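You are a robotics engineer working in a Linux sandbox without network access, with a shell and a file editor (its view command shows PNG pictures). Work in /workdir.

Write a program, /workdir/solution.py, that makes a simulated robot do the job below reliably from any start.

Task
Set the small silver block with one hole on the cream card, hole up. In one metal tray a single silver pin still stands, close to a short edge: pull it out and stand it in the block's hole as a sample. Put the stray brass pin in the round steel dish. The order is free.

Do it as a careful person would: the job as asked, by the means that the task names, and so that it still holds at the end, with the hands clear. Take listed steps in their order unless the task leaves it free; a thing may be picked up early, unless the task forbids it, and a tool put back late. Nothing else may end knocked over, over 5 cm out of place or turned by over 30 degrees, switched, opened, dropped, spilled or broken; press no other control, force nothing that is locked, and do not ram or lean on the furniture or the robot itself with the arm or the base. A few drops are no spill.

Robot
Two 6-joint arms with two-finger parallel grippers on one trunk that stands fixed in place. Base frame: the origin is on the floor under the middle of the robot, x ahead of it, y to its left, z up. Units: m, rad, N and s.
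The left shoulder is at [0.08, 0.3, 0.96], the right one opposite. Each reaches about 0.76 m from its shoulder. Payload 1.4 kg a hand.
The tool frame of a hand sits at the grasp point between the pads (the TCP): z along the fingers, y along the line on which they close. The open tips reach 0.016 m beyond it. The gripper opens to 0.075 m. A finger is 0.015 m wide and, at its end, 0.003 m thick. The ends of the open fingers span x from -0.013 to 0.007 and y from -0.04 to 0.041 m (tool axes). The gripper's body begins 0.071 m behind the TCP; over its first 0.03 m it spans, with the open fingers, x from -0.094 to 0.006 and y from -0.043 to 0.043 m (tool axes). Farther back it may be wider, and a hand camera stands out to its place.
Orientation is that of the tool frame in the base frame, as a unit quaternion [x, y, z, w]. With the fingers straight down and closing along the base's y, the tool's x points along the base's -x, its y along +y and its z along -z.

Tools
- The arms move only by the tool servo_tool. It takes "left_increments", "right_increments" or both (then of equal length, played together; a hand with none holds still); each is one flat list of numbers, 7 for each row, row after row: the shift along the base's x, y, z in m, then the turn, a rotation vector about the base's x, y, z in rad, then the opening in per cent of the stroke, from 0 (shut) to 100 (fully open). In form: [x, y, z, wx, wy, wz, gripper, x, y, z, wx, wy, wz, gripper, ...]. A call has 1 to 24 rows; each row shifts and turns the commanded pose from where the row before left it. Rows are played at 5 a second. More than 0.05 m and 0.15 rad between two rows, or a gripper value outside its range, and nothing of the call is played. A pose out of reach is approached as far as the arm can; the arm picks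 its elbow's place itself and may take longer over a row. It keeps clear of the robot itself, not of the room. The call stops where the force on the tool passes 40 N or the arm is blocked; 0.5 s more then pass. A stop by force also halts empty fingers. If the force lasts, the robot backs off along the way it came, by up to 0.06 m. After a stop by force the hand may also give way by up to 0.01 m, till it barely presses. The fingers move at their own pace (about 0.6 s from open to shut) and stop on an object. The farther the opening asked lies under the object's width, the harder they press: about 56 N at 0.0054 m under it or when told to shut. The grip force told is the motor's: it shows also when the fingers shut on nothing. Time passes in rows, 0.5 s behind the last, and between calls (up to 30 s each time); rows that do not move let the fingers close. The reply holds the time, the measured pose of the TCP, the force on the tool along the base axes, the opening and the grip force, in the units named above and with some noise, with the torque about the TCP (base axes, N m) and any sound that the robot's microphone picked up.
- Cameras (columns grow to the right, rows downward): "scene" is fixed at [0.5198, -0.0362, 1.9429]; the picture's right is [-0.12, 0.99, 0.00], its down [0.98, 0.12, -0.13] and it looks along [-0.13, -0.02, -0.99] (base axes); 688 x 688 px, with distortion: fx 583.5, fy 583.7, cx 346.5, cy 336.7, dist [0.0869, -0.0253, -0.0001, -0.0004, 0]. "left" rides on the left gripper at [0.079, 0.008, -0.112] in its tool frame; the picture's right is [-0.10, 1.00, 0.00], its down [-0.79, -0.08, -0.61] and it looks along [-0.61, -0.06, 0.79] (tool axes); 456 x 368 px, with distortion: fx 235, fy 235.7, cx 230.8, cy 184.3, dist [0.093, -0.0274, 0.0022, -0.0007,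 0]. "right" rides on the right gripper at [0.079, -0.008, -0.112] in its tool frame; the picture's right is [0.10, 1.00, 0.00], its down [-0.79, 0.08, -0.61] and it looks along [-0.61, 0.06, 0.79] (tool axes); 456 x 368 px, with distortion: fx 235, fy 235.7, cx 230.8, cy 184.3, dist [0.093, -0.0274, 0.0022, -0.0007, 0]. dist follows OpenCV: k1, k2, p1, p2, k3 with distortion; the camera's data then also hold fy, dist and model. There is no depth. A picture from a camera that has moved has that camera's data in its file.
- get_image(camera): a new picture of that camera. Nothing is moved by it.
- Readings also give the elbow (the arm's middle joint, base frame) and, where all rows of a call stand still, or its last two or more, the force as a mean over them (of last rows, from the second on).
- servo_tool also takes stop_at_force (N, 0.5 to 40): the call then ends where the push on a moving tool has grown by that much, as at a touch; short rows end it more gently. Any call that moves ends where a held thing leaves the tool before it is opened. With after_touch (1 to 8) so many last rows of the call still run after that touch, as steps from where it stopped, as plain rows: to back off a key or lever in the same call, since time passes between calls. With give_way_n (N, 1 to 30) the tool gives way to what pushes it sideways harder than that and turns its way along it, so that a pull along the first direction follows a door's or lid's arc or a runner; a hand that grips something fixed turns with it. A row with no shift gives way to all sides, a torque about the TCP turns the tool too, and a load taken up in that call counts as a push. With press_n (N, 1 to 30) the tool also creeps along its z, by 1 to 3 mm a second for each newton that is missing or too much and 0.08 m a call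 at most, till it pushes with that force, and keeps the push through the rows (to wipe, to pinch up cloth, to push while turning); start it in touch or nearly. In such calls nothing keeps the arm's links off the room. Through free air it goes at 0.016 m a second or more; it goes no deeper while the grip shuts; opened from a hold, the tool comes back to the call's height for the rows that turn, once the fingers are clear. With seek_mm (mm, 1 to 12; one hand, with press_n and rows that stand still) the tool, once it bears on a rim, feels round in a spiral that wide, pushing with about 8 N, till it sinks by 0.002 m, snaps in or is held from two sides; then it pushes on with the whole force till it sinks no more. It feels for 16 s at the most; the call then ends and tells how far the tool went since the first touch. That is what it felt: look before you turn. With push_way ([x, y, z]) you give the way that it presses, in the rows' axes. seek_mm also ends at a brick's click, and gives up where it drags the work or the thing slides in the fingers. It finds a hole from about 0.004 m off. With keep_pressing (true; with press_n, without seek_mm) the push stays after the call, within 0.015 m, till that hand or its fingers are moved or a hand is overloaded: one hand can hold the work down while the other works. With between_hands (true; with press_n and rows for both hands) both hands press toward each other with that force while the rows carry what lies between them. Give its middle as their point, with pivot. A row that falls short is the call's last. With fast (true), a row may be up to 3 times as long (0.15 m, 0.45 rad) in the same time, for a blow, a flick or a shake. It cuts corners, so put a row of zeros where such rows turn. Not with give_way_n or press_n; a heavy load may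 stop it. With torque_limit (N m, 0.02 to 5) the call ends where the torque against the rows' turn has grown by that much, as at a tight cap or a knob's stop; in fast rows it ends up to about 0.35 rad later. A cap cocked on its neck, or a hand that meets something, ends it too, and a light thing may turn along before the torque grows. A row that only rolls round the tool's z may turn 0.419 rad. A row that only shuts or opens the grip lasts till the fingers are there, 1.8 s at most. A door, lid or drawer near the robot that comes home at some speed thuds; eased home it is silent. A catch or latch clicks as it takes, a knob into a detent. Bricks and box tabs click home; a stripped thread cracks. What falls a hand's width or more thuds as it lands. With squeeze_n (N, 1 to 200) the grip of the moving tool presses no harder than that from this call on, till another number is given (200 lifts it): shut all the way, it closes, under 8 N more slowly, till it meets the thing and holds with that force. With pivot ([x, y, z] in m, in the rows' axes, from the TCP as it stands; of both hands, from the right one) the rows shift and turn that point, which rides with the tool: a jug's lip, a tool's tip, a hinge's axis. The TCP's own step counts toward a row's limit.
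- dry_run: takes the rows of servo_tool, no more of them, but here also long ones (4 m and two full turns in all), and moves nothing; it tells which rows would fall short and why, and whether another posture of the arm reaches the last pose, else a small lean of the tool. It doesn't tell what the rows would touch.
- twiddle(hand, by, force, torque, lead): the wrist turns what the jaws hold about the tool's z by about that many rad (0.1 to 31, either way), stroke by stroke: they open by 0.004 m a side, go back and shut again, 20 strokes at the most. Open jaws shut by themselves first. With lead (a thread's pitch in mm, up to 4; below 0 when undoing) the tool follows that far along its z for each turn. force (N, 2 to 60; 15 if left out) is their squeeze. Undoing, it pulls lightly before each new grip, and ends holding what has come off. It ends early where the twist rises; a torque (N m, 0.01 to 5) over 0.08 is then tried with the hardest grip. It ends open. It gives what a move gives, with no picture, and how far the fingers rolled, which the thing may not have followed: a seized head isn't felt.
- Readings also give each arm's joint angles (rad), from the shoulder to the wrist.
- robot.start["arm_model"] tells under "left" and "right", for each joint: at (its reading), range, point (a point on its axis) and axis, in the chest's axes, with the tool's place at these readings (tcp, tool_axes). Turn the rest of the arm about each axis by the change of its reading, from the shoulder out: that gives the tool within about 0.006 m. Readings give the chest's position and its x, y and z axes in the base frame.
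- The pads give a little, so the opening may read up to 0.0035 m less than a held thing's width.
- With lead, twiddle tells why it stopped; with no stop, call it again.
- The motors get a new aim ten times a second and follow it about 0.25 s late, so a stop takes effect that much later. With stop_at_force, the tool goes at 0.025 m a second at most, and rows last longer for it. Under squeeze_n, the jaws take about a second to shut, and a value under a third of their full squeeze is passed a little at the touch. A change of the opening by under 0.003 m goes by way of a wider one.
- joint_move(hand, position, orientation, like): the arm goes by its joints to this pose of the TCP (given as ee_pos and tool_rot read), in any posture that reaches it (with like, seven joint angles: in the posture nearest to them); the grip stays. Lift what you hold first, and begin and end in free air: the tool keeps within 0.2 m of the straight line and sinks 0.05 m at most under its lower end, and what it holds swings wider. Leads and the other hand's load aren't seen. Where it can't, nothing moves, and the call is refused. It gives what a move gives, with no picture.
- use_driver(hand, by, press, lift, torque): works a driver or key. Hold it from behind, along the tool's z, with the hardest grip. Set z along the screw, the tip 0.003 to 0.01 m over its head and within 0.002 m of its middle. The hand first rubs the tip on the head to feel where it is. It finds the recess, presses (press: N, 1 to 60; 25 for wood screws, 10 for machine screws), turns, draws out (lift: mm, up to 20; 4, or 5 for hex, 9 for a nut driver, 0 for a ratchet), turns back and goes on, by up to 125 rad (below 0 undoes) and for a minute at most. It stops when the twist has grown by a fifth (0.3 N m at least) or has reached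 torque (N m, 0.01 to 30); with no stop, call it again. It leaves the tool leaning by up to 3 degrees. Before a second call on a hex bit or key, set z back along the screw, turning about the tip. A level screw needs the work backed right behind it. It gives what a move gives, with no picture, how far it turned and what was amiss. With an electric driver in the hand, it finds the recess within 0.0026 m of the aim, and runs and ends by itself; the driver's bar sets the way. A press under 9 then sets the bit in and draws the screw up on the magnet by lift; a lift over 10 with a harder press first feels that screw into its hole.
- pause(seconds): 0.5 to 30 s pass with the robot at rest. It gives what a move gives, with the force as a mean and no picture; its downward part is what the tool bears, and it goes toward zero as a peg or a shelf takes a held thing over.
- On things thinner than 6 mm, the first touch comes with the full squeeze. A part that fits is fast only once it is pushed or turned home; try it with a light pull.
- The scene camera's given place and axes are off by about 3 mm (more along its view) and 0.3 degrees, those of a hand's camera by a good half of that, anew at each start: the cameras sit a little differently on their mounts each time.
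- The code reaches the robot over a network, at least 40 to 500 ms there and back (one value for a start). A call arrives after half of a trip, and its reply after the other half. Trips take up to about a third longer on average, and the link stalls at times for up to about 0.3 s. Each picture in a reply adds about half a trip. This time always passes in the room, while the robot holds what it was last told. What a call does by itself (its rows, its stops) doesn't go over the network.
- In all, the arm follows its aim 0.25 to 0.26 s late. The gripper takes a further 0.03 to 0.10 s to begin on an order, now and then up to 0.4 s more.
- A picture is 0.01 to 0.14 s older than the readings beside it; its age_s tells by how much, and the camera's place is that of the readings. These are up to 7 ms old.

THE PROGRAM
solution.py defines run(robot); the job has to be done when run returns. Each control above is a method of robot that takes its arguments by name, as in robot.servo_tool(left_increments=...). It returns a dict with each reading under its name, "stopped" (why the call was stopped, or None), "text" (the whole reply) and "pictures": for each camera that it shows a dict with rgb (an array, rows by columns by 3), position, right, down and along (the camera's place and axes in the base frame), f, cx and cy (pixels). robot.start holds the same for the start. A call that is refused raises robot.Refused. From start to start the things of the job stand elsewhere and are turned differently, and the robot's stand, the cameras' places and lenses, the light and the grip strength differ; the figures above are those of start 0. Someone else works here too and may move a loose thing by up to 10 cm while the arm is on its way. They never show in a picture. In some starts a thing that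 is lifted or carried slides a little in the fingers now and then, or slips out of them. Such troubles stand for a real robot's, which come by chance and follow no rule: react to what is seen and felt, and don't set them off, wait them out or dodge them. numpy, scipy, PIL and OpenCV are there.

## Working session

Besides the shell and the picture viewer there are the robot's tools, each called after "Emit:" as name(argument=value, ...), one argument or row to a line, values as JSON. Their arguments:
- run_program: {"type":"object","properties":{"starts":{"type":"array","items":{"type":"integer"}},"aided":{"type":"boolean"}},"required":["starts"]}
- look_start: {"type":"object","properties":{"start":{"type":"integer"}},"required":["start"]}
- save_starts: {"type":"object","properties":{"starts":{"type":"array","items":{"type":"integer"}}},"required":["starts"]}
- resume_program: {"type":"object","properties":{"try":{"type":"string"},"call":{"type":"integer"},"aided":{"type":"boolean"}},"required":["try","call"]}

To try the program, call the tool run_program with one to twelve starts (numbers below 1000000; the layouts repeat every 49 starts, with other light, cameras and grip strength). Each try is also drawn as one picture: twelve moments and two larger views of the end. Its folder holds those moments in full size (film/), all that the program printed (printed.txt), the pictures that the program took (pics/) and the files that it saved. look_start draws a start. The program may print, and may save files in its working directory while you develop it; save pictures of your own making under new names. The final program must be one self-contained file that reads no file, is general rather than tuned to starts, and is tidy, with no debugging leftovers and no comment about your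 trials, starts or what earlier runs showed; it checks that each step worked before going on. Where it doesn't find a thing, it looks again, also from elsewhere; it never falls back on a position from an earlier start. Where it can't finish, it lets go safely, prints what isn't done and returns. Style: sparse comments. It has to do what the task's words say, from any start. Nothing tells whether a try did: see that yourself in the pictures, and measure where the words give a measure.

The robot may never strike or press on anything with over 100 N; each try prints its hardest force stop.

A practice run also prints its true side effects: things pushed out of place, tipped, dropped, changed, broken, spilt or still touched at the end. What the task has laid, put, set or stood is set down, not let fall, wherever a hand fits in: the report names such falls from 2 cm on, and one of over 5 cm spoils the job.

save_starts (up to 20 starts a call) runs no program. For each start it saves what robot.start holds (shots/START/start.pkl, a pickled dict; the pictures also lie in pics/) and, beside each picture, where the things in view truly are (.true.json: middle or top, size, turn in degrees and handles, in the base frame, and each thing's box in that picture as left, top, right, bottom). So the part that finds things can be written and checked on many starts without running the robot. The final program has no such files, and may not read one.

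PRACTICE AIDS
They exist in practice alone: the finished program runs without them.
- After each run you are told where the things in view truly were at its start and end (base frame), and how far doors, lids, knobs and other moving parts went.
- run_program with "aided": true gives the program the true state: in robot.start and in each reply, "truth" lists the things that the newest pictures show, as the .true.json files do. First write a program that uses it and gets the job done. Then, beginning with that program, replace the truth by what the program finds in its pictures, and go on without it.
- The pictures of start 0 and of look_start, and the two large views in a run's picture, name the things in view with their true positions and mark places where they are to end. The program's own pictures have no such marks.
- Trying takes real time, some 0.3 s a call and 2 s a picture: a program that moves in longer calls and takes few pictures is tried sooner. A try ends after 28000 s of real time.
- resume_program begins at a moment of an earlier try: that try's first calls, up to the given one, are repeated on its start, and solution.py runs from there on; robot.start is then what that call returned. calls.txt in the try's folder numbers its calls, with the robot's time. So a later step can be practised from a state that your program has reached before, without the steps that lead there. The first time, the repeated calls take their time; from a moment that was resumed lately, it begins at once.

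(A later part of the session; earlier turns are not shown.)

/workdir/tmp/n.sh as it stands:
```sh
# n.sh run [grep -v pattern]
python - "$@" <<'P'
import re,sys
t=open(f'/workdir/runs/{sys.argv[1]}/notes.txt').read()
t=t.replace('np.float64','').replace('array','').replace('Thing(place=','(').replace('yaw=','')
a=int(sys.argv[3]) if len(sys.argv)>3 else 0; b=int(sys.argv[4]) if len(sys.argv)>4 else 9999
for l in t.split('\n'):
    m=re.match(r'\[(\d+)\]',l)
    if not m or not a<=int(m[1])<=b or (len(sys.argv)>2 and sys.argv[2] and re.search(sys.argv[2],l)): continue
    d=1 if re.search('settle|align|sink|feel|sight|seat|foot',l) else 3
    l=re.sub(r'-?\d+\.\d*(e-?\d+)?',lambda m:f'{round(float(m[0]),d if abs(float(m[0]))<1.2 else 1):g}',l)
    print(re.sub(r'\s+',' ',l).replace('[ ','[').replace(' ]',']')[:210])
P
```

```bash
cd /workdir && cat src/c_find.py
```

```text
# ---------------------------------------------------------------- outlines

TURNS = 24


def rectangle(size, pieces=(1, 1)):
    """Anticlockwise edge pieces, each as its two ends."""
    corners = np.array([[-1, -1], [1, -1], [1, 1], [-1, 1], [-1, -1]]) * size / 2
    stops = np.concatenate([np.linspace(corners[i], corners[i + 1], pieces[i % 2], endpoint=False)
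                            for i in range(4)])
    return np.stack([stops, np.roll(stops, -1, 0)], 1)


def ring(radius, count):
    angles = np.arange(count) * 2 * np.pi / count
    return radius * np.c_[np.cos(angles), np.sin(angles)]


def circle(radius, pieces):
    stops = ring(radius * (1 + (np.pi / pieces) ** 2 / 3), pieces)
    return np.stack([stops, np.roll(stops, -1, 0)], 1)


def edge_strength(view, pieces, image=None):
    """How plainly a step or a thin line runs along each piece; nan where the piece is hidden."""
    ends = view.project(pieces)
    along = ends[..., 1, :] - ends[..., 0, :]
    across = along[..., ::-1] * [1, -1] / (norm(along)[..., None] + 1e-9)
    uv = ends[..., :1, :] + np.linspace(0.08, 0.92, 10)[:, None] * along[..., None, :]
    offsets = np.arange(-3, 3.1, 0.75)
    strip = uv[..., None, :] + offsets[:, None] * across[..., None, None, :]
    profile = sample(view.shade if image is None else image, strip).mean(-2)
    window = np.exp(-offsets ** 2 / 4)
    wave = np.exp(1j * offsets)
    gabor = window * (wave - wave @ window / window.sum())
    strength = np.abs(profile @ gabor) / np.abs(gabor.imag).sum() * 2
    return np.where(sample(view.free, uv).min(-1) > 0.99, strength, np.nan)


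def support(strength, scale=0.1):
    return np.nan_to_num(strength / (strength + scale), nan=0.25).mean(-1)


def climb(score, steps):
    """The offsets from zero, searched with these first steps, at which the score is highest."""
    simplex = np.vstack([np.zeros(len(steps)), np.eye(len(steps))]) - 0.25
    found = minimize(lambda x: -score(x * steps), simplex[0], method="Nelder-Mead",
                     options={"initial_simplex": simplex, "xatol": 0.03, "fatol": 1e-3, "maxfev": 250})
    return found.x * steps, -found.fun


def shifted(thing, x):
    return Thing(thing.place + [x[0], x[1], 0.0], thing.yaw + (x[2] if len(x) > 2 else 0.0))


def fit_outline(view, guess, edges, turn=0.06, image=None):
    """The pose near the guess at which a thing's edges lie best on the picture's, and how well they do."""
    x, score = climb(lambda x: support(edge_strength(view, edges(shifted(guess, x)), image)),
                     np.array([0.002, 0.002, turn] if turn else [0.002, 0.002]))
    return shifted(guess, x), score


def line_steps(image):
    """For each direction of a half turn, the step across a short line: left side minus right."""
    down, right = np.gradient(blur(image, 0.7))
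    x, y = np.mgrid[-6:7, -6:7]
    maps = []
    for angle in np.arange(TURNS) * np.pi / TURNS:
        c, s = np.cos(angle), np.sin(angle)
        kernel = np.exp(-(y * c - x * s) ** 2 / 0.8) * (np.hypot(x, y) < 6.2)
        maps.append(3 * cv2.filter2D((c * right - s * down).astype(np.float32), -1, kernel / kernel.sum()))
    return np.array(maps)


def edge_maps(plan):
    strength = np.abs(line_steps(plan.shade))
    strength = np.array([cv2.dilate(m, np.ones((2, 2))) for m in np.maximum(2 * strength - strength.max(0), 0)])
    return strength / (strength + 0.08)


def search(plan, maps, pieces, turns, count):
    """The likeliest poses of an outline."""
    maps = np.where(plan.free, maps, np.float32(0.2))
    scores = np.zeros((turns, *plan.free.shape), np.float32)
    for turn, score in enumerate(scores):
        for a, b in Thing(np.zeros(3), turn * np.pi / TURNS).world(pieces)[..., :2]:
            way = round(np.arctan2(*(b - a)[::-1]) / np.pi * TURNS) % len(maps)
            score += np.roll(maps[way], -np.round((a + b) / 2 / plan.step).astype(int), (0, 1))
    cells = peaks(scores.max(0), 0.21 * len(pieces), 5)[0][:count]
    yaws = scores.argmax(0)[tuple(np.round(cells).astype(int).T)] * np.pi / TURNS
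    return [Thing(*found) for found in zip(plan.world(cells), yaws)]


def best_of(candidates):
    return max(candidates, key=lambda pair: pair[0], default=(0, None))[1]


# ---------------------------------------------------------------- the loose things

def block_edges(view, block):
    top = block.world(rectangle(BLOCK_SIZE, (2, 2)))
    facing = np.sum(np.cross(top[:, 1] - top[:, 0], UP) * (view.p - top[:, 0]), 1) > 0.2 * norm(view.p - block.place)
    drop = UP * (BLOCK_TOP - BENCH)
    edges = [top, top[facing] - drop]
    if view.p[2] - block.place[2] < 0.8 * norm(view.p - block.place):
        corners = top[::2, 0][facing[::2] | np.roll(facing[::2], 1)]
        edges.append(np.stack([corners, corners - drop], 1))
    return np.concatenate(edges)


def top_marks(view, block):
    """How much the middle of the block's top stands out, and how uneven the rest of it is."""
    around = np.concatenate([ring(radius, 16) for radius in (0.010, 0.0125, 0.015)])
    middle = np.concatenate([ring(radius, 8) for radius in (0.001, 0.0025, 0.004)])
    shade = sample(view.shade, view.project(block.world(around)))
    plane = np.linalg.lstsq(at_height(around, 1.0), shade, rcond=None)[0]
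    mark = np.abs(sample(view.shade, view.project(block.world(middle))) - plane[2])
    return np.sort(mark)[-4:].mean(), np.percentile(np.abs(shade - at_height(around, 1.0) @ plane), 75)


def find_empty_block(view, area):
    found = []
    for hole in Plan(view, area, BLOCK_TOP, 0.001).dark_spots(0.05)[0]:
        mark, rough = top_marks(view, Thing(hole))
        if mark > 0.3 + 8 * rough:
            turned = [Thing(hole, yaw) for yaw in np.arange(0, 180, 2) * DEG]
            found += [(support(edge_strength(view, block_edges(view, block))), block) for block in turned]
    return best_of(pair for pair in found if pair[0] > 0.38)


def find_block(view, area):
    """The block by its edges, for when the pin hides its hole."""
    plan, found = Plan(view, area, BLOCK_TOP, 0.0015), []
    for guess in search(plan, edge_maps(plan), rectangle(BLOCK_SIZE, (3, 2)), TURNS, 10):
        block, score = fit_outline(view, guess, lambda block: block_edges(view, block))
        mark, rough = top_marks(view, block)
        note("  block?", block.place, block.yaw / DEG, score, mark, rough)
        if score > 0.42 and mark > 0.06 + 1.5 * rough:
            found.append((score - rough, block))
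    return best_of(found)


def track_hole(view, near, foot, doubt):
    """The block's hole from what shows of it beside the held pin, and the share of it that shows."""
    plan = Plan(view, (near, 0.013), near[2], 0.0002)
    base, upper = view.locate(view.project([foot, foot + UP * 0.015]), near[2])
    along, across = np.moveaxis(Thing(base, np.arctan2(*(upper - base)[1::-1])).local(plan.points), -1, 0)
    beside = plan.free & (np.hypot(np.minimum(along, 0), across) > PIN_RADIUS + 0.0001)
    light = np.exp(plan.shade) - 12
    dark = np.clip(2.5 - 4 * light / np.median(light[norm(plan.points - near) < 0.011]), -1, 1) * beside
    disc = (np.hypot(*np.mgrid[-18:19, -18:19]) * plan.step < HOLE_RADIUS).astype(np.float32)
    share = cv2.filter2D(dark, -1, disc / disc.sum())
    best = np.unravel_index(np.argmax(share - 0.02 * np.log1p((norm(plan.points - near) / doubt) ** 2)), share.shape)
    return plan.points[best], share[best]


def find_card(view, area):
    tint = view.shade + yellowness(view)
    plan = Plan(view, area, BENCH, 0.002)
    steps = line_steps(plan.redraw(tint))
    steps = np.maximum(np.concatenate([steps, -steps]), 0)
    outline, found = rectangle(CARD_SIZE, (4, 3)), []
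    for guess in search(plan, steps / (steps + 0.1), outline, TURNS, 4):
        card, score = fit_outline(view, guess, lambda card: card.world(outline), image=tint)
        inner, outer = (card.world(rectangle(CARD_SIZE + grow, (4, 3)).mean(1)) for grow in (-0.008, 0.008))
        seen = view.shows(inner) & view.shows(outer)
        brighter = sample(tint, view.project(inner)) > sample(tint, view.project(outer)) + 0.05
        if score > 0.42 and seen.sum() >= 6 and brighter[seen].mean() > 0.7:
            found.append((score, card))
    return best_of(found)


def find_dish(view, area):
    plan, found = Plan(view, area, DISH_RIM, 0.002), []
    for guess in search(plan, edge_maps(plan), circle(DISH_RADIUS, 16), 1, 6):
        dish, score = fit_outline(view, guess, lambda dish: dish.world(circle(DISH_RADIUS, 24)), turn=0)
        inner, outer = (np.log(np.median([sample(colour, view.project(dish.world(ring(radius, 24)))) + 12
                                          for colour in np.moveaxis(view.rgb, -1, 0)], 1)) for radius in (0.03, 0.062))
        if score > 0.45 and np.ptp(inner - outer) < 0.3:
            found.append((score, dish))
    return best_of(found)


def find_brass(view, area, z):
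    """The brass pin, taken to lie with its axis at this height."""
    plan, found = Plan(view, area, z, 0.001 if np.max(area[1]) > 0.15 else 0.0005), []
    if not plan.free.any():
        return None
    tint = blur(plan.redraw(yellowness(view)), 0.0011 / plan.step)
    tint = (tint - np.median(tint[plan.free])) * plan.free
    redness = plan.redraw(np.log((view.rgb[..., 0] + 12) / (view.rgb[..., 1] + 12)))
    redness -= np.median(redness)
    labels, _ = ndimage.label(tint > 0.18)
    for label, box in enumerate(ndimage.find_objects(labels), 1):
        patch = tint[box] * (labels[box] == label)
        core = patch > 0.45 * np.percentile(patch[patch > 0], 90)
        points = plan.points[box][core]
        if len(points) * plan.step ** 2 < 6e-5:
            continue
        axis = np.linalg.svd(points - points.mean(0), full_matrices=False)[2][0]
        pin = Thing(points.mean(0), np.arctan2(axis[1], axis[0]))
        low, high = np.percentile(pin.local(points), [1, 99], axis=0)
        length, width = high - low
        strength = patch[core].mean()
        if 0.022 < length < 0.056 and width < 0.022 and redness[box][core].mean() < 0.55 * strength:
            found.append((strength, Thing(pin.world([(low[0] + high[0]) / 2, 0]), pin.yaw)))
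    return best_of(found)


def gap_to_pin(pin, points):
    along, across = np.moveaxis(np.abs(pin.local(points)), -1, 0)
    return np.maximum(along - PIN_LENGTH / 2, np.hypot(across, points[..., 2] - pin.place[2]) - PIN_RADIUS)


def bar_scores(plan, usable):
    """For each turn and place, how much a lying pin's outline there stands out from even ground."""
    ground = ndimage.median_filter(plan.shade, footprint=np.indices((21, 21)).sum(0) % 4 == 0)
    busy = np.abs(plan.shade - ground) + 1.5 * np.hypot(*np.gradient(blur(plan.shade, 0.7)))
    busy = np.where(usable, busy / (busy + 0.12), 0.25).astype(np.float32)
    x, y = np.mgrid[-30:31, -30:31] * plan.step
    scores = []
    for angle in np.arange(TURNS) * np.pi / TURNS:
        along, across = np.abs(x * np.cos(angle) + y * np.sin(angle)), np.abs(y * np.cos(angle) - x * np.sin(angle))
        gap = np.maximum(along - PIN_LENGTH / 2, across - PIN_RADIUS)
        inside, beside = gap < 0.0003, (gap > 0.002) & (gap < 0.0065)
        scores.append(cv2.filter2D(busy, -1, inside / inside.sum() - beside / beside.sum()))
    return np.array(scores)


def find_lying_pins(plan, usable, floor):
    """Steel pins that lie on even ground, the plainest first."""
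    scores, pins = bar_scores(plan, usable), []
    for cell, score in zip(*peaks(scores.max(0) * usable, floor, 7)):
        by_turn = scores[:, round(cell[0]), round(cell[1])]
        weight = np.maximum(by_turn - 0.7 * score, 0)
        pin = Thing(plan.world(cell), np.angle(weight @ np.exp(2j * np.pi * np.arange(TURNS) / TURNS)) / 2)
        if all(gap_to_pin(other, pin.world(PIN_AXIS)).min() > 0.001 for other in pins):
            pins.append(pin)
            note("  lying", pin.place, pin.yaw / DEG, score)
    return pins


def pins_in_dish(view, dish):
    plan = Plan(view, (dish.place, 0.05), DISH_FLOOR + PIN_RADIUS, 0.001)
    through_mouth = norm(view.locate(plan.uv, DISH_RIM) - dish.place) < DISH_RADIUS - 0.004
    return find_lying_pins(plan, through_mouth & (norm(dish.local(plan.points)) < DISH_FLOOR_RADIUS - 0.003), 0.2)
```

```bash
cd /workdir && cat src/d_arm.py src/z_shim.py
```

```text
# ---------------------------------------------------------------- the arms

class Chain:
    """Kinematics of one arm, from the model that the robot gives."""

    def __init__(self, start, hand):
        model, chest = start["arm_model"][hand], np.array(start["chest position"])
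        self.used = [i for i, axis in enumerate(model["axis"]) if np.any(axis)]
        self.home = np.array(model["at"])[self.used]
        self.limits = np.array(model["range"])[self.used]
        self.points = np.array(model["point"])[self.used] + chest
        axes = np.array(model["axis"])[self.used]
        self.axes = axes / norm(axes)[:, None]
        self.tcp = np.array(model["tcp"]) + chest
        self.R = Rotation.from_matrix(np.array(model["tool_axes"]).T).as_matrix()
        upper, fore = np.diff(self.points[1:4], axis=0)
        self.straight = self.home[2] - np.arccos(upper @ fore / norm(upper) / norm(fore))

    def forward(self, q):
        R, shift, axes, points = np.eye(3), np.zeros(3), np.empty((6, 3)), np.empty((6, 3))
        for i, (axis, point, angle) in enumerate(zip(self.axes, self.points, q - self.home)):
            axes[i], points[i] = R @ axis, R @ point + shift
            R = R @ rot(axis * angle)
            shift = points[i] - R @ point
        return R @ self.tcp + shift, R @ self.R, axes, points

    def pose(self, q):
        return self.forward(q)[:2]

    def inverse(self, p, R, q):
        q = np.array(q, float)
        for _ in range(20):
            p0, R0, axes, points = self.forward(q)
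            error = np.r_[p - p0, rotvec(R @ R0.T)]
            if np.abs(error).max() < 1e-5:
                return q
            J = np.vstack([np.cross(axes, p0 - points).T, axes.T])
            change = np.linalg.solve(J.T @ J + 1e-7 * np.eye(6), J.T @ error)
            q += change * min(1.0, 0.5 / np.abs(change).max())
            q[2] = max(q[2], self.straight + 0.04)
        return None

    def confine(self, q):
        low = np.maximum(self.limits[:, 0], [-9, -9, self.straight + 0.1, -9, -9, -9])
        return np.clip(q, low + 0.01, self.limits[:, 1] - 0.01)

    def allows(self, q, margin=0.02, bend=0.15):
        return (q is not None and q[2] > self.straight + bend
                and np.all((q > self.limits[:, 0] + margin) & (q < self.limits[:, 1] - margin)))


class Arm:
    """One arm. Its poses are true ones: readings corrected by what its camera has seen."""

    # Expected size of the errors in the joints' zeros, the arm's foot and the camera's axes.
    SPREAD = np.r_[np.array([0.7, 0.7, 0.7, 3, 2.5, 2.5]) * DEG, 0.01, 0.006, 0.01, [0.2 * DEG] * 3]

    STIFFNESS = np.array([80.0, 80.0, 80.0, 10.0, 10.0, 10.0])
    WIGGLE = np.array([1.4, -1.2, 1.0, -0.8, 0.6, -0.4, 0.2, 0.0])[:, None] * [0.006, 0.012, -0.014, 0.008, 0.006, 0.006]

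    def __init__(self, robot, hand):
        self.robot, self.hand, self.reply = robot, hand, robot.start
        self.chain = Chain(robot.start, hand)
        self.goal = self.aim = self.chain.home
        self.lead, self.load = np.zeros(6), 0.0
        self.grip = 100.0
        view = View(robot.start["pictures"][hand])
        self.mount_R = self.chain.R.T @ view.R
        self.mount_told = self.chain.R.T @ (view.p - self.chain.tcp)
        self.mount = self.mount_told.copy()
        self.errors, self.drift = np.zeros(12), np.zeros(3)
        self.sightings = []
        self.brightest = None

    def read(self, name):
        return np.array(self.reply[f"{self.hand}_{name}"], float)

    def joints_at(self, p, R):
        coarse = self.read("joint angles")[self.chain.used]
        fine = self.chain.inverse(p, R, coarse)
        return coarse if fine is None else fine

    def joints(self):
        return self.joints_at(self.read("ee_pos"), Rotation.from_quat(self.read("tool_rot")).as_matrix())

    def pose(self, q=None):
        p, R = self.chain.pose((self.joints() if q is None else q) + self.errors[:6])
        return p + self.errors[6:9] + self.drift, R

    def solve(self, p, R, **margins):
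        q = self.chain.inverse(p - self.errors[6:9] - self.drift, R, self.goal)
        q = None if q is None else q - self.errors[:6]
        return q if self.chain.allows(q, **margins) else None

    def bearing(self, place):
        away = place - self.chain.points[0]
        return np.arctan2(away[1], away[0])

    def look(self):
        view = View(self.robot.get_image(camera=self.hand)["pictures"][self.hand])
        R = view.R @ self.mount_R.T
        view.joints = self.joints_at(view.p - R @ self.mount_told, R)
        if self.read("opening") > STROKE - 0.001:
            self.brightest = view.shade if self.brightest is None else np.maximum(self.brightest, view.shade)
        p, R = self.tool_of(self.posed(view))
        for side in (-1, 1):
            sections = p + (FINGER + [0, self.read("opening") / 2, 0]) * [1, side, 1] @ R.T
            for pair in zip(sections, sections[1:]):
                view = view.without(pair)
        return view

    def posed(self, view):
        p, R = self.pose(view.joints)
        view.p, view.R = p + R @ self.mount, R @ rot(self.errors[9:]) @ self.mount_R
        return view

    def tool_of(self, view):
        R = view.R @ (rot(self.errors[9:]) @ self.mount_R).T
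        return view.p - R @ self.mount, R

    def calibrate(self, view):
        """Fits the arm's errors to all views whose true pose is known, this one included."""
        self.sightings = [s for s in self.sightings if np.abs(s[0] - view.joints).max() > 0.05][-7:]
        self.sightings.append((view.joints, view.p, view.R))
        self.drift = np.zeros(3)

        def misfit(x):
            self.errors, rows = x * self.SPREAD, [x]
            for q, seen_p, seen_R in self.sightings:
                p, R = self.pose(q)
                rows.append(rotvec(seen_R @ (R @ rot(self.errors[9:]) @ self.mount_R).T) / (0.15 * DEG))
                rows.append((seen_p - p - R @ self.mount) / 0.0008)
            return np.concatenate(rows)

        self.drift = 0.0008 * misfit(least_squares(misfit, self.errors / self.SPREAD, max_nfev=4).x)[-3:]

    def seat_camera(self, view):
        """Finds the camera's true place on the hand from where it sees the open fingertips."""
        own = copy.copy(view)
        own.p, own.R = self.mount_told, self.mount_R
        tips = [find_fingertip(self.brightest, uv) for uv in own.project(FINGERTIPS)]
        if any(tip is None for tip in tips):
            return False

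        def misfit(x):
            own.p = self.mount_told + 0.002 * x
            return np.r_[(own.project(FINGERTIPS) - tips).ravel() / 0.3, x]

        self.mount = self.mount_told + 0.002 * least_squares(misfit, np.zeros(3)).x
        return True

    def play(self, path):
        """Goes through these postures, with the command leading by what friction and load take away."""
        before, aims = self.aim - self.goal, []
        for share, q in zip(np.linspace(0, 1, len(path) + 1)[1:], path):
            p, R, axes, points = self.chain.forward(q)
            lead = self.lead + self.load * np.cross(axes, p + R @ PINCH - points)[:, 2] / self.STIFFNESS
            aims.append(self.chain.confine(q + before + min(2 * share, 1) * (lead - before)))
        for first in range(0, len(aims), 24):
            rows, (p, R) = [], self.chain.pose(self.aim)
            for q in aims[first:first + 24]:
                next_p, next_R = self.chain.pose(q)
                rows += [*(next_p - p), *rotvec(next_R @ R.T), self.grip]
                p, R = next_p, next_R
            self.reply = self.robot.servo_tool(**{f"{self.hand}_increments": [float(x) for x in rows]})
            self.aim = q
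            if self.reply["stopped"] or "out of reach" in self.reply["text"]:
                note("STOPPED", self.reply["text"])
                self.goal = self.aim = self.joints()
                raise Trouble(f"the {self.hand} arm was stopped")
        self.goal = path[-1]

    def line(self, p, R, step):
        """Postures along the straight way to a pose, or along the joints' way where that is barred."""
        goal = self.solve(p, R)
        if goal is None:
            raise Trouble("a place is out of reach")
        p0, R0 = self.pose(self.goal)
        turn = rotvec(R @ R0.T)
        count = int(max(norm(p - p0) / step, norm(turn) / 0.1, np.abs(goal - self.goal).max() / 0.13)) + 1
        parts = np.arange(1, count + 1) / count
        path = [self.solve(p0 + s * (p - p0), rot(s * turn) @ R0) for s in parts]
        if any(q is None for q in path):
            return list(np.linspace(self.goal, goal, 3 * count // 2 + 2)[1:])
        return path

    def move(self, p, R, step=0.025, wiggle=0.0):
        """Goes to a pose; a fading wiggle at the end frees the joints from their friction."""
        path = self.line(p, R, step)
        self.play(path + list(path[-1] + wiggle * self.WIGGLE) if wiggle else path)

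    def lag(self):
        return self.pose(self.aim)[0] - self.pose()[0]

    def settle(self, p, R, tolerance=0.001, tries=4):
        for _ in range(tries):
            self.move(p, R, 0.006, wiggle=1.0)
            note("   settle", (p - self.pose()[0]) * 1e3)
            if np.all(np.abs(p - self.pose()[0]) < [tolerance, tolerance, 0.003]):
                break
            self.lead = np.clip(self.lead + 0.6 * (self.goal - self.joints()), -0.03, 0.03)

    def descend(self, p, R, stride=0.0025):
        """Creeps down to a pose; tells whether the tool came to bear on something before that."""
        goal, now = self.pose(self.goal)[0], self.pose()[0]
        while now[2] > p[2] + 0.0005:
            goal = goal + np.clip((p - now) * [0.5, 0.5, 1], [-0.0005, -0.0005, -stride], [0.0005, 0.0005, -0.001])
            self.move(goal, R, 0.0015)
            before, now = now, self.pose()[0]
            note("   sink", (now - p) * 1e3, self.lag() * 1e3)
            if self.lag()[2] < -0.0045 and now[2] > before[2] - 0.0006:
                self.lead = np.zeros(6)
                self.move(at_height(p, now[2] - 0.001), R)
                return True
        return False

    def bear(self, load):
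        self.load = load
        self.play([self.goal] * 12)

    def jaws(self, width):
        self.grip = float(np.clip(100 * width / STROKE, 0, 100))
        self.play([self.goal] * 2)
        return self.width()

    def width(self):
        return float(self.read("opening"))

    def lean(self, places, yaws, least, point=PINCH):
        """The least tilt at which a point of the tool gets to all these places, if there is one."""
        for tilt in np.arange(least, 62 * DEG, 2 * DEG):
            axes = [tool_axes(yaw, tilt) for yaw in np.broadcast_to(yaws, len(places))]
            if all(self.solve(p - R @ point, R, margin=0.07, bend=0.4) is not None for p, R in zip(places, axes)):
                return tilt
        return None

    def hover(self, place, tilt):
        """Brings the empty hand to a place in free air, or as near to it as the arm reaches."""
        yaw = self.bearing(place)
        for short in np.arange(0, 0.4, 0.02):
            p = place - short * heading(yaw)
            found = self.lean([p], yaw, tilt, np.zeros(3))
            if found is not None and found < 50 * DEG:
                return self.move(p, tool_axes(yaw, found))
        raise Trouble("a place is out of reach")

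    def withdraw(self):
        p, R = self.pose()
        if p[2] < 0.975:
            self.move(p + way_out(R) * (0.985 - p[2]), R, 0.008)
        self.lead = np.zeros(6)

    def park(self, swing=60 * DEG):
        yaw = np.sign(self.chain.points[0][1]) * swing
        p = at_height(self.chain.points[0] + 0.27 * heading(yaw), 1.03)
        if norm(p - self.pose()[0]) > 0.03:
            self.move(p, tool_axes(yaw, 15 * DEG))


def way_out(R):
    """Up and back along the fingers, by one unit of height."""
    return (UP - R[:, 2]) / (1 - R[2, 2])


def find_fingertip(shade, near):
    """The point of a dark finger that rises from below in the picture."""
    zoom, size = 4, np.array([30, 32])
    corner = np.round(near).astype(int) - [15, 14]
    patch = np.exp(shade[corner[1]:corner[1] + size[1], corner[0]:corner[0] + size[0]])
    patch = cv2.resize(patch, None, fx=zoom, fy=zoom, interpolation=cv2.INTER_CUBIC)
    dark, light = np.percentile(patch[-6 * zoom:], 15), np.percentile(patch[:12 * zoom], 30)
    labels, count = ndimage.label(patch < (dark + light) / 2)
    if light < 1.4 * dark or not labels[-1].any():
        return None
    rows, columns = np.nonzero(labels == np.argmax(np.bincount(labels[-1])[1:]) + 1)
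    if rows.min() == 0:
        return None
    tip = np.array([columns[rows < rows.min() + 3 * zoom].mean(), rows.min()])
    return corner + (tip + 0.5) / zoom - 0.5




import pickle as _pickle, time as _time
_LOG = []
_REPLAY = None
class _Rec:
    def __init__(s, r):
        s._r = r; s.start = r.start; s.Refused = r.Refused; s._old = []
        if _REPLAY:
            s.start, old = _pickle.load(open(f'/workdir/runs/{_REPLAY[0]}/log.pkl', 'rb')); s._old = old[:_REPLAY[1]]
    def __getattr__(s, n):
        def g(**kw):
            if len(_LOG) < len(s._old):
                m, k, r = s._old[len(_LOG)]; assert m == n and set(k) == set(kw), (len(_LOG), m, n, k.keys(), kw.keys())
            else: r = getattr(s._r, n)(**kw)
            _LOG.append((n, kw, r)); return r
        return g
def note(*a):
    print(f"[{len(_LOG)}]", *[np.round(x, 4 if np.abs(x).max() < 1.2 else 2) if isinstance(x, (np.ndarray, float, np.floating)) and np.size(x) else x for x in a], file=_notes, flush=True)
_VIEWS = {}
def note_view(name, v):
    _VIEWS[f"{name}@{len(_LOG)}"] = (len(_LOG), v.p, v.R, v.free > 0)
def note_truth(*names):
    for r in _LOG[::-1]:
        if r[0] == 'get_image':
            note('      truth', [(t['name'], t['centre'], t['tilt'], t['yaw']) for t in r[2].get('truth', []) if t['name'] in names]) if 'truth' in r[2] else 0
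            return
_run = run
def run(robot):
    global _notes
    _notes = open('notes.txt', 'w')
    np.set_printoptions(precision=4, suppress=True, linewidth=200)
    rec = _Rec(robot); t0 = _time.time()
    try: _run(rec)
    finally:
        note('real time', _time.time() - t0, 'cpu', _time.process_time())
        _pickle.dump((rec.start, _LOG), open('log.pkl', 'wb')); _pickle.dump(_VIEWS, open('views2.pkl', 'wb')); _notes.close()
```

```bash
cd /workdir && cat src/e_job.py
```

```text
# ---------------------------------------------------------------- room for the hand

def finger_points(width):
    edges = np.concatenate([np.linspace(a, b, 5, endpoint=False) for a, b in zip(FINGER[:2], FINGER[1:3])])
    one = edges.reshape(-1, 3) + [0, width / 2, 0]
    return np.concatenate([one, one * [1, -1, 1]])


def gap_to_wall(dish, points):
    depth = (DISH_RIM - points[..., 2]) / (DISH_RIM - DISH_FLOOR)
    inner = np.interp(depth, [0, 1], [DISH_RADIUS - 0.0015, DISH_FLOOR_RADIUS])
    return np.maximum(inner - norm(dish.local(points)), points[..., 2] - DISH_RIM)


def berth(arm, dish, others, endwise, tilts):
    """The best way to lay a held pin into the dish: its merit, the fingertips' place and the tool's axes."""
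    grid = np.mgrid[-0.024:0.025:0.003, -0.024:0.025:0.003, 0:0.016:0.003].reshape(3, -1).T
    grid = grid[norm(grid[:, :2]) < 0.025]
    tips, found = at_height(dish.place, DISH_FLOOR + 0.001) + grid, []
    fingers = finger_points((PIN_LENGTH if endwise else 2 * PIN_RADIUS) + 0.005) - TIP
    for yaw in arm.bearing(dish.place) + np.arange(-80, 81, 8) * DEG:
        tilt = arm.lean([at_height(dish.place, OVER_DISH)], yaw, tilts[0], TIP)
        if tilt is None or tilt > tilts[1]:
            continue
        R = tool_axes(yaw, tilt)
        hand = tips[:, None] + fingers @ R.T
        pin = tips[:, None] + Thing(UP * 0.002, yaw + endwise * np.pi / 2).world(PIN_AXIS)
        wall = np.minimum(gap_to_wall(dish, hand).min(1), gap_to_wall(dish, pin).min(1) - 0.002)
        room = np.full(len(tips), 0.007)
        for other in others:
            room = np.minimum(room, gap_to_pin(other, at_height(pin, other.place[2])).min(1) - PIN_RADIUS)
            room = np.minimum(room, gap_to_pin(other, hand).min(1))
        merit = (room + 4 * np.minimum(wall - 0.003, 0) - 0.5 * grid[:, 2] - 0.05 * norm(grid[:, :2])
                 - 0.002 * tilt - 0.001 * abs(yaw - arm.bearing(dish.place)))
        for i in np.argsort(-merit)[:15]:
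            if arm.solve(at_height(tips[i], OVER_DISH) - R @ TIP, R, margin=0.05, bend=0.33) is not None:
                found.append((merit[i], tips[i], R, (room[i], wall[i], grid[i], yaw / DEG, tilt / DEG)))
                break
    return max(found, key=lambda way: way[0], default=None)


def sideways(shift, R):
    return R[:, 1] * (R[:, 1] @ shift)


def around(thing, half):
    return thing.place, half


def rests_on(block, card):
    return np.all(np.abs(card.local(block.box(BLOCK_SIZE))) < CARD_SIZE / 2 + 0.001)


# ---------------------------------------------------------------- the job

class Job:
    def __init__(self, robot):
        self.robot = robot
        self.left, self.right = self.arms = Arm(robot, "left"), Arm(robot, "right")
        self.tray = self.block = self.card = self.dish = self.brass = self.scene = None
        self.sights = {}
        self.pin_stands = self.brass_in_dish = False

    def overhead(self):
        self.scene = View(self.robot.get_image(camera="scene")["pictures"]["scene"])
        note_view("scene", self.scene)
        return self.scene

    def bench(self):
        return self.tray.place - [0.045, 0.05, 0.0], [0.235, 0.55]

    def beside_tray(self, view):
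        return view.without(self.tray.box(TRAY_SIZE))

    def survey(self):
        """Finds the things anew, with the arms out of the way."""
        for swing in (60 * DEG, 80 * DEG, 40 * DEG):
            for arm in self.arms:
                arm.park(swing)
            tray = find_tray(self.overhead(), ([0.55, 0.0], [0.3, 0.45]))
            if tray:
                break
        else:
            raise Trouble("the tray is not to be seen")
        if self.tray and norm(tray.place - self.tray.place) > 0.005:
            self.sights = {}
            for arm in self.arms:
                arm.sightings = []
        self.tray = tray
        view = self.beside_tray(self.scene)
        self.card, self.dish = find_card(view, self.bench()), find_dish(view, self.bench())
        block = find_empty_block(view, self.bench())
        if self.pin_stands and not block:
            block = find_block(view, around(self.block, 0.15) if self.block else self.bench())
        self.block = block
        self.brass = self.spot_brass(self.scene, self.bench())
        if self.brass and self.dish:
            self.brass_in_dish = norm(self.dish.local(self.brass.place)) < DISH_FLOOR_RADIUS
        note("survey", self.tray, self.block, self.card, self.dish, self.brass)

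    def ground(self, points, margin=0.0):
        """The height of the tray or the bench under these points."""
        return np.where((np.abs(self.tray.local(points)) < TRAY_SIZE / 2 + margin).all(-1), TRAY_TOP, BENCH)

    def spot_brass(self, view, area):
        pin = find_brass(view, area, TRAY_TOP + PIN_RADIUS)
        if pin and self.ground(pin.place) == TRAY_TOP:
            return pin
        return find_brass(view, area, BENCH + PIN_RADIUS)

    def fits(self, arm, p, R, width, floor):
        """Whether the hand is clear of the tray, the dish and the bench, working on a surface this high."""
        camera = p + R @ arm.mount - UP * 0.018 + at_height(ring(0.02, 6), 0.0)
        points = np.concatenate([p + finger_points(width) @ R.T, camera])
        top = self.ground(points, 0.003)
        if self.dish:
            top = np.where(norm(self.dish.local(points)) < DISH_RADIUS + 0.004, DISH_RIM, top)
        return np.all((points[:, 2] > top + 0.003) | (top <= floor)) and camera[0, 2] > self.ground(camera).max()

    def sight(self, arm):
        """Looks at the tray, and corrects the arm's poses by the pattern of its holes."""
        view = arm.look()
        match = match_tray(Plan(view, around(self.tray, 0.15), TRAY_TOP, 0.0006).dark_spots(0.04)[0], self.tray)
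        if match is None:
            raise Trouble("the tray is not where it was")
        holes, spots, sure = match
        fitted = fit_camera(view, self.tray.world(holes), view.project(spots))
        note("sight", len(holes), sure, (fitted.p - view.p) * 1e3)
        if norm(fitted.p - view.p) > (0.008 if arm.sightings else 0.045) or not (sure or arm.sightings):
            arm.sightings = []
            raise Trouble("the tray is not where it was")
        arm.calibrate(fitted)
        note_view("sight" + arm.hand, fitted)
        return fitted

    def study_tray(self, arm):
        side = np.sign(arm.chain.points[0][1])
        arm.grip, views = 100.0, []
        for offset, tilt in (([-0.03, 0.05 * side, 0.09], 20), ([-0.04, 0.07 * side, 0.06], 25)):
            arm.hover(self.tray.place + offset, tilt * DEG)
            views.append(self.sight(arm))
        arm.seat_camera(views[-1])
        note("seat", (arm.mount - arm.mount_told) * 1e3)
        arm.calibrate(views[-1])
        self.sights[arm.hand] = [(view, self.tray) for view in views]
        return views

    # -------- brass pin

    def brass_grip(self, pin, others):
        """How to take the brass pin so that it can also be laid down well: by its ends or its sides."""
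        arm, found = self.left, []
        tip, bearing = pin.place - UP * 0.0023, arm.bearing(pin.place)
        for endwise, skew in ((True, 0), (False, 0), (False, 20 * DEG), (False, 40 * DEG)):
            off = wrap(pin.yaw + endwise * np.pi / 2 - bearing, np.pi)
            yaw = bearing + off - np.clip(off, -skew, skew)
            least = arm.lean([tip + UP * 0.02], yaw, 16 * DEG, TIP)
            for tilt in [] if least is None else [least] if endwise else np.arange(least, 56 * DEG, 12 * DEG):
                R, width = tool_axes(yaw, tilt), 0.054 if endwise else 0.02 + 0.014 * skew
                way = berth(arm, self.dish, others, endwise, laying_tilts(endwise, tilt))
                if way and self.fits(arm, tip - R @ TIP, R, width, self.ground(tip)):
                    note("  grip?", endwise, skew / DEG, yaw / DEG, tilt / DEG, way[0] * 1e3, way[3])
                    found.append((way[0] - 0.004 * skew - 0.002 * tilt, (endwise, yaw, tilt, width)))
        if not found:
            raise Trouble("the brass pin or the dish is out of reach")
        return best_of(found)

    def pick_lying(self, arm, pin, R, width, held, relook):
        """Takes up a lying pin with the very ends of the fingers."""
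        p = pin.place - UP * 0.0022 - R @ TIP
        arm.grip = 100 * width / STROKE
        arm.move(p + way_out(R) * 0.05, R)
        arm.settle(p + way_out(R) * 0.016, R, 0.003)
        seen = relook()
        note("pick", pin, seen)
        if seen is None or norm(seen.place - pin.place) > 0.009 or abs(wrap(seen.yaw - pin.yaw, np.pi)) > 0.2:
            raise Trouble("the pin is not where it was")
        p = p + sideways(seen.place - pin.place, R)
        arm.settle(p + UP * 0.008, R)
        arm.descend(p - UP * (0.0 if pin.place[2] > TRAY_TOP else 0.007), R)
        width = arm.jaws(0)
        note("width", width, arm.pose()[0] - p)
        if not held - 0.004 < width < held + 0.002:
            raise Trouble("the pin was not gripped")
        arm.move(p + UP * 0.014, R, 0.004)
        note_view("held", arm.look())
        note_truth("brass pin")

    def stow_brass(self):
        arm = self.left
        views = self.study_tray(arm)
        pin = self.spot_brass(views[0], around(self.brass, 0.04)) if self.brass else None
        pin = pin or self.brass
        if not (pin and self.dish):
            raise Trouble("the brass pin or the dish is not to be seen")
        others = pins_in_dish(self.scene, self.dish)
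        endwise, yaw, tilt, width = self.brass_grip(pin, others)
        note("grip", endwise, yaw / DEG, tilt / DEG)
        held = PIN_LENGTH if endwise else 2 * PIN_RADIUS
        self.pick_lying(arm, pin, tool_axes(yaw, tilt), width, held,
                        lambda: self.spot_brass(self.sight(arm), around(pin, 0.05)))
        p, R = arm.pose()
        arm.move(p + way_out(R) * (OVER_DISH - (p + R @ TIP)[2]), R, 0.008)

        _, tip, R, _ = berth(arm, self.dish, others, endwise, laying_tilts(endwise, tilt))
        arm.move(at_height(tip, OVER_DISH) - R @ TIP, R, 0.015)
        view = arm.look()
        note_view("dish", view)
        seen = find_dish(self.beside_tray(view), around(self.dish, 0.08))
        note("dish", seen and (seen.place - self.dish.place) * 1e3, arm.width())
        if seen is None or norm(seen.place - self.dish.place) > 0.016:
            raise Trouble("the dish is not where it was")
        p = tip + sideways(seen.place - self.dish.place, R) - R @ TIP
        arm.settle(p + UP * 0.022, R, 0.0015)
        arm.descend(p, R, 0.004)
        note_view("laid", arm.look())
        note_truth("brass pin", "oily pin")
        arm.jaws(held + 0.005)
        arm.withdraw()
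        view = arm.look()
        note_view("left", view)
        self.brass_in_dish = True

    # -------- silver pin

    def look_at_block(self):
        arm = self.right
        arm.grip = 100.0
        arm.hover(at_height(self.block.place - 0.02 * heading(arm.bearing(self.block.place)), 0.985), 16 * DEG)
        view = self.beside_tray(arm.look())
        note_view("block", view)
        return view

    def pull_pin(self):
        """Draws the silver pin from the tray; gives its foot in the tool's axes and the tilt that keeps it upright."""
        arm = self.right
        if "left" not in self.sights:
            self.study_tray(self.left)
            self.left.park()
        self.study_tray(arm)
        hole = find_standing_pin(self.sights["left"] + self.sights["right"])
        if hole is None:
            raise Trouble("no pin stands in the tray")
        mouth = self.tray.world(hole)
        places = [mouth + UP * 0.05, self.block.place + UP * 0.048 + 0.015 * heading(arm.bearing(self.block.place))]
        tilt = arm.lean(places, [arm.bearing(place) for place in places], 28 * DEG)
        note("tilt", tilt and tilt / DEG)
        if tilt is None:
            raise Trouble("the silver pin is out of reach")
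        R = tool_axes(arm.bearing(mouth), tilt)
        p = mouth + UP * 0.017 - R @ PINCH
        arm.grip = 35.0
        arm.move(p + way_out(R) * 0.03, R)
        self.sight(arm)
        arm.settle(p, R, 0.002)
        for _ in range(3):
            self.sight(arm)
            if np.all(np.abs((p - arm.pose()[0]) @ R) < [0.002, 0.001, 0.002]):
                break
            arm.settle(p, R, 0.0008, tries=2)
        if not 0.003 < arm.jaws(0) < 0.008:
            raise Trouble("the silver pin was not gripped")
        p, R = arm.tool_of(self.sight(arm))
        foot = (mouth - UP * (PIN_LENGTH - PIN_PROUD) - p) @ R
        note("foot", foot * 1e3, arm.width())
        arm.move(p + UP * 0.034, R, 0.003)
        arm.lead = np.zeros(6)
        note_view("lifted", arm.look())
        return foot * [1, 0, 1], np.arctan2(-R[2, 0], -R[2, 2])

    def insert(self, foot, tilt, attempt):
        """Sets the pin's foot on the block beyond the hole and draws it in; tells whether it sank."""
        arm = self.right

        def foot_place(view=None):
            p, R = arm.tool_of(view) if view else arm.pose()
            if arm.width() < 0.003:
                raise Trouble("the silver pin has slipped out")
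            return p + R @ foot

        yaw = arm.bearing(self.block.place)
        R, frame = tool_axes(yaw, tilt), rot(UP * yaw)
        arm.move(self.block.place + frame @ [0.008, 0, 0.015] - R @ foot, R, 0.015, wiggle=1.0)
        view = self.beside_tray(arm.look())
        note_view("hover", view)
        block = find_empty_block(view, around(self.block, 0.14))
        if block is None:
            raise Trouble("the block is not where it was")
        if norm(block.place - self.block.place) > 0.02:
            self.block = block
            return False
        hole, goal = block.place, arm.pose(arm.goal)[0]
        for height in (0.009, 0.006, 0.006, 0.006, 0.006):
            hole, share = track_hole(view, hole, foot_place(view), 0.003)
            error = [0.005, 0, height] - (foot_place(view) - hole) @ frame
            note(" align", error * 1e3, share, arm.lag() @ frame * 1e3)
            if np.all(np.abs(error) < [0.002, 0.0005, 0.003]) and height < 0.009:
                break
            goal = goal + frame @ (error * [0.9, 0.8, 0.7])
            arm.move(goal, R, 0.004, wiggle=1.0)
            view = arm.look()

        if not arm.descend(at_height(arm.pose()[0], BLOCK_TOP - 0.019 - R[2] @ foot), R):
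            return True
        top = foot_place()[2]
        hole, goal = view.locate(view.project(hole), top), arm.pose(arm.goal)[0]
        for _ in range(14):
            view = arm.look()
            hole, share = track_hole(view, hole, foot_place(view), 0.001)
            error = (hole - foot_place(view)) @ frame
            note(" feel", -error * 1e3, share, arm.lag() @ frame * 1e3, top)
            if error[0] > 0.0003 or error[2] > 0.0015:
                break
            step = [-0.0015 if error[0] < -0.002 else -0.001, np.clip(error[1], -0.001, 0.001), 0]
            goal = goal + frame @ step - UP * np.clip(arm.lag()[2] + 0.002, 0, 0.001)
            arm.move(goal, R, wiggle=0.6)
        for push in (1.0, 1.5, 2.0, 2.0):
            if foot_place()[2] < top - 0.002:
                break
            arm.load = -push
            arm.move(arm.pose()[0], R, wiggle=0.4 + 0.4 * push)
            note(" seat", (foot_place() - hole) @ frame * 1e3, arm.lag() @ frame * 1e3)
        for _ in range(6):
            if not top - 0.017 < foot_place()[2] < top - 0.002:
                break
            arm.load = -0.5
            arm.move(arm.pose()[0] - UP * 0.006, R, 0.002, wiggle=0.7)
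            note(" seat", (foot_place() - hole) @ frame * 1e3, arm.lag() @ frame * 1e3)
        arm.load = 0.0
        if foot_place()[2] < min(top, BLOCK_TOP) - 0.011:
            return True
        arm.move(at_height(arm.pose()[0], BLOCK_TOP + 0.015 - R[2] @ foot), R, 0.004)
        return False

    def stand_pin(self):
        arm = self.right
        if not self.block:
            raise Trouble("the block is not to be seen")
        foot, tilt = self.pull_pin()
        if not any(self.insert(foot, tilt, attempt) for attempt in range(6)):
            raise Trouble("the silver pin did not go into the hole")
        p, R = arm.pose()
        arm.move(p, R)
        note_view("in", arm.look())
        arm.jaws(0.025)
        arm.withdraw()
        self.look_at_block()
        self.pin_stands = True

    # -------- block

    def block_grip(self, block, goal):
        arm, found = self.right, []
        for quarter in range(4):
            yaw = wrap(block.yaw + quarter * np.pi / 2)
            held = BLOCK_SIZE[1 - quarter % 2]
            square = goal.yaw + quarter * np.pi / 2
            off = wrap(arm.bearing(goal.place) - square, np.pi)
            for end_yaw in (arm.bearing(goal.place) - off, arm.bearing(goal.place)):
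                places = [at_height(thing.place, BLOCK_TOP + 0.018) for thing in (block, goal)]
                tilt = arm.lean(places, [yaw, end_yaw], 16 * DEG)
                if tilt is None or abs(yaw - arm.bearing(block.place)) > 80 * DEG:
                    continue
                poses = [(at_height(place, BLOCK_TOP - 0.006) - R @ PINCH, R)
                         for place, R in zip(places, (tool_axes(yaw, tilt), tool_axes(end_yaw, tilt)))]
                for spare in (0.022, 0.012):
                    if all(self.fits(arm, *pose, held + spare, BENCH) for pose in poses):
                        cost = tilt + 8 * held - 20 * spare + 0.12 * abs(wrap(end_yaw - square, np.pi))
                        found.append((-cost, (*poses, held, held + spare)))
        if not found:
            raise Trouble("the block or the card is out of reach")
        return best_of(found)

    def set_block(self):
        arm = self.right
        if not (self.block and self.card):
            raise Trouble("the block or the card is not to be seen")
        (p, R), (end_p, end_R), held, width = self.block_grip(self.block, self.card)
        note("block grip", held, width, np.arccos(-R[2, 2]) / DEG)
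        view, area = self.look_at_block(), around(self.block, 0.06)
        seen = find_empty_block(view, area) or find_block(view, area)
        note("block seen", seen and (seen.place - self.block.place) * 1e3)
        if seen is None or norm(seen.place - self.block.place) > 0.014 or abs(wrap(seen.yaw - self.block.yaw, np.pi)) > 0.2:
            raise Trouble("the block is not where it was")
        p = p + sideways(seen.place - self.block.place, arm.pose()[1])
        arm.grip = 100 * width / STROKE
        arm.move(p + way_out(R) * 0.055, R)
        arm.settle(p + way_out(R) * 0.03, R, 0.002)
        arm.settle(p, R, 0.002)
        if abs(arm.jaws(0) - held) > 0.005:
            raise Trouble("the block was not gripped")
        note("width", arm.width())
        arm.bear(BLOCK_WEIGHT)
        arm.move(p + UP * 0.02, R, 0.004)
        note("lifted", (arm.pose()[0] - p) * 1e3)
        arm.move(end_p + UP * 0.02, end_R, 0.012)
        note("carried", (arm.pose()[0] - end_p) * 1e3)
        note_view("card", arm.look())
        note_truth("sample stand", "route card")
        arm.move(end_p + UP * 0.003, end_R, 0.003)
        arm.bear(0.0)
        note("set", (arm.pose()[0] - end_p) * 1e3, arm.lag() * 1e3)
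        arm.descend(end_p - UP * 0.01, end_R)
        arm.jaws(width)
        arm.withdraw()
        self.block = Thing(at_height(self.card.place, BLOCK_TOP))
        self.look_at_block()

    def undone(self):
        on_card = self.block and self.card and rests_on(self.block, self.card)
        steps = ((self.brass_in_dish, self.stow_brass, "the brass pin is not in the dish"),
                 (self.pin_stands, self.stand_pin, "the silver pin does not stand in the block"),
                 (on_card, self.set_block, "the block is not on the card"))
        return [(step, words) for done, step, words in steps if not done]


def laying_tilts(endwise, tilt):
    return (10 * DEG, 58 * DEG) if endwise else (tilt - 6 * DEG, tilt + 6 * DEG)


def run(robot):
    job = Job(robot)
    for arm in job.arms:
        arm.move(at_height(arm.pose()[0], 1.02), tool_axes(0, 14 * DEG))
    job.survey()
    for step, _ in job.undone():
        try:
            step()
        except Trouble as trouble:
            print(trouble)
            note("TROUBLE", trouble)
            for arm in job.arms:
                if arm.grip == 0:
                    arm.jaws(arm.width() + 0.012)
                arm.withdraw()
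        job.survey()
    for _, words in job.undone():
        print("Not done:", words)
```

```bash
cd /workdir; sh tmp/n.sh 014_start5 'grip\?|block\?|lying|survey|settle' 40 140
```

```text
[46] sight 266 True [-2.4 -0.9 0.4]
[48] sight 282 True [-1.5 1.3 -1.5]
[48] seat [-2.4 -1.3 1.9]
[48] pin? (np.int64(3), np.int64(1)) [0.058 0.073 0.078 0.139] [0.205 0.21 0.02 0.193]
[48] tilt 34
[50] sight 250 True [-0.1 0.2 0.2]
[53] sight 186 True [0.1 -1.2 0.3]
[55] sight 211 True [-0.1 0.5 -0.1]
[55] foot [18 -0.4 35.7] 0
[60] align [-7 -1.1 -5.1] 0.9 [-0 -2.6 1.1]
[62] align [0.6 -1.2 -1.8] 0.8 [1.5 -3 3.5]
[64] align [-0.8 0.3 -4.4] 0.8 [0.9 -3.3 -0.1]
[66] align [-0.4 0.3 -0.6] 0.8 [0.8 -3.2 0.4]
[67] sink [0.5 -0.2 25.6] [-0.5 -3.1 -2.1]
[68] sink [-0.4 0.1 21.8] [0.1 -3.3 -0.7]
[69] sink [0.1 -0.7 19.4] [-0.1 -2.5 -0.8]
[70] sink [0.1 0.3 17.8] [-0.2 -3.2 -1.7]
[71] sink [0.2 -0.1 15.9] [-0.3 -2.9 -2.3]
[72] sink [2.3 -0.7 15.8] [-2.5 -2.3 -4.8]
[74] feel [4.3 -0.8 -0.1] 0.7 [-2.4 -1.3 -1.1] 0.9
[76] feel [4 -0.3 -0.2] 0.6 [-3.3 -1 -1.9] 0.9
[78] feel [3 0.1 -0.3] 0.5 [-3.6 -1.4 -1.9] 0.9
[80] feel [2.1 0.2 -0.2] 0.3 [-4.3 -1.1 -2] 0.9
[82] feel [0.2 0.4 -0.1] 0 [-4.1 -1.5 -2] 0.9
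[84] feel [0 0.4 -0.1] 0 [-4.7 -1.7 -1.9] 0.9
[86] feel [-1.5 0.1 -0.8] -0 [-4.3 -1.8 -1.6] 0.9
[87] seat [-2.9 2 -0.2] [-2 -2.2 -5.4]
[88] seat [-3.5 3.4 -0.2] [-3.9 -1.5 -7.2]
[89] seat [-3.3 4 -0.5] [-5.8 -1.2 -9.1]
[90] seat [-3.4 4.5 -0.5] [-5.7 -0.8 -9.5]
[93] align [-7.4 -1.1 -8.4] 0.8 [-0.1 -2.5 -2.2]
[95] align [-0.1 -0.7 -0.2] 0.8 [0.3 -3.5 3]
[97] align [-0.5 -0.3 -0.3] 0.8 [0.2 -3.9 2.6]
[98] sink [0 0.3 25.4] [-0.8 -4.1 0.1]
[99] sink [0.3 -0.2 24.4] [-1.1 -3.7 -1.4]
[100] sink [-1.2 0.8 19.7] [0.3 -4.6 0.8]
[101] sink [0.1 0.1 18.9] [-0.5 -4.3 -0.9]
[102] sink [-0.2 -0.4 16] [-0.2 -3.8 -0.5]
[103] sink [0.9 -1.1 15.9] [-1.3 -2.9 -2.9]
[104] sink [1.7 -0.7 15.9] [-2.5 -2.9 -5.4]
[106] feel [3.8 -0.2 0.1] 0.7 [-1.9 -1.4 -1] 0.9
[108] feel [3.2 0.2 -0.1] 0.6 [-2.7 -1.6 -1.8] 0.9
[110] feel [1.4 0.4 0] 0.3 [-2.4 -2.2 -2.3] 0.9
[112] feel [0.7 0.5 -0] 0.1 [-2.4 -2.4 -2.2] 0.9
[114] feel [0.3 0.6 -0] 0.1 [-3 -2.6 -2.1] 0.9
[116] feel [-0.7 0.6 0.1] 0.1 [-3.3 -2.9 -2] 0.9
[117] seat [-2.6 2 -0.1] [-1.6 -1.4 -5]
[118] seat [-2.7 3.1 -0.2] [-4.3 -1.5 -7.1]
[119] seat [-3.4 4.7 -0.6] [-5.1 -1.9 -9.1]
[120] seat [-3.2 4.9 -0.6] [-6 -0.7 -9.6]
[123] align [-6 -1.6 -6.4] 0.9 [1 -3.7 -0.4]
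[125] align [-0.5 -1.4 -1.9] 0.8 [1.2 -4.2 2.8]
[127] align [-1.1 0.1 -0.9] 0.8 [0.6 -4.7 1.9]
[128] sink [0.3 -1 26.3] [-0.8 -3.7 -0.6]
[129] sink [-0.5 -0 22.1] [-0.2 -4.2 1.1]
[130] sink [-0.1 -0 20.7] [-0.3 -4.2 0.1]
[131] sink [0.1 0.1 19.5] [-0.6 -4.3 -1.3]
[132] sink [-0.6 -0.2 15.8] [0.1 -4 -0.1]
[133] sink [1.1 -0.5 15.9] [-1.2 -3.6 -2.7]
[134] sink [2 -0.6 15.8] [-2.7 -3.3 -5]
[136] feel [4.6 -0.6 -0.1] 0.8 [-2 -1.3 -1.2] 0.9
[138] feel [4.3 0.9 -0.1] 0.7 [-3.3 -2.2 -1.9] 0.9
[140] feel [3 0.9 0] 0.6 [-3.3 -3.3 -1.7] 0.9
```

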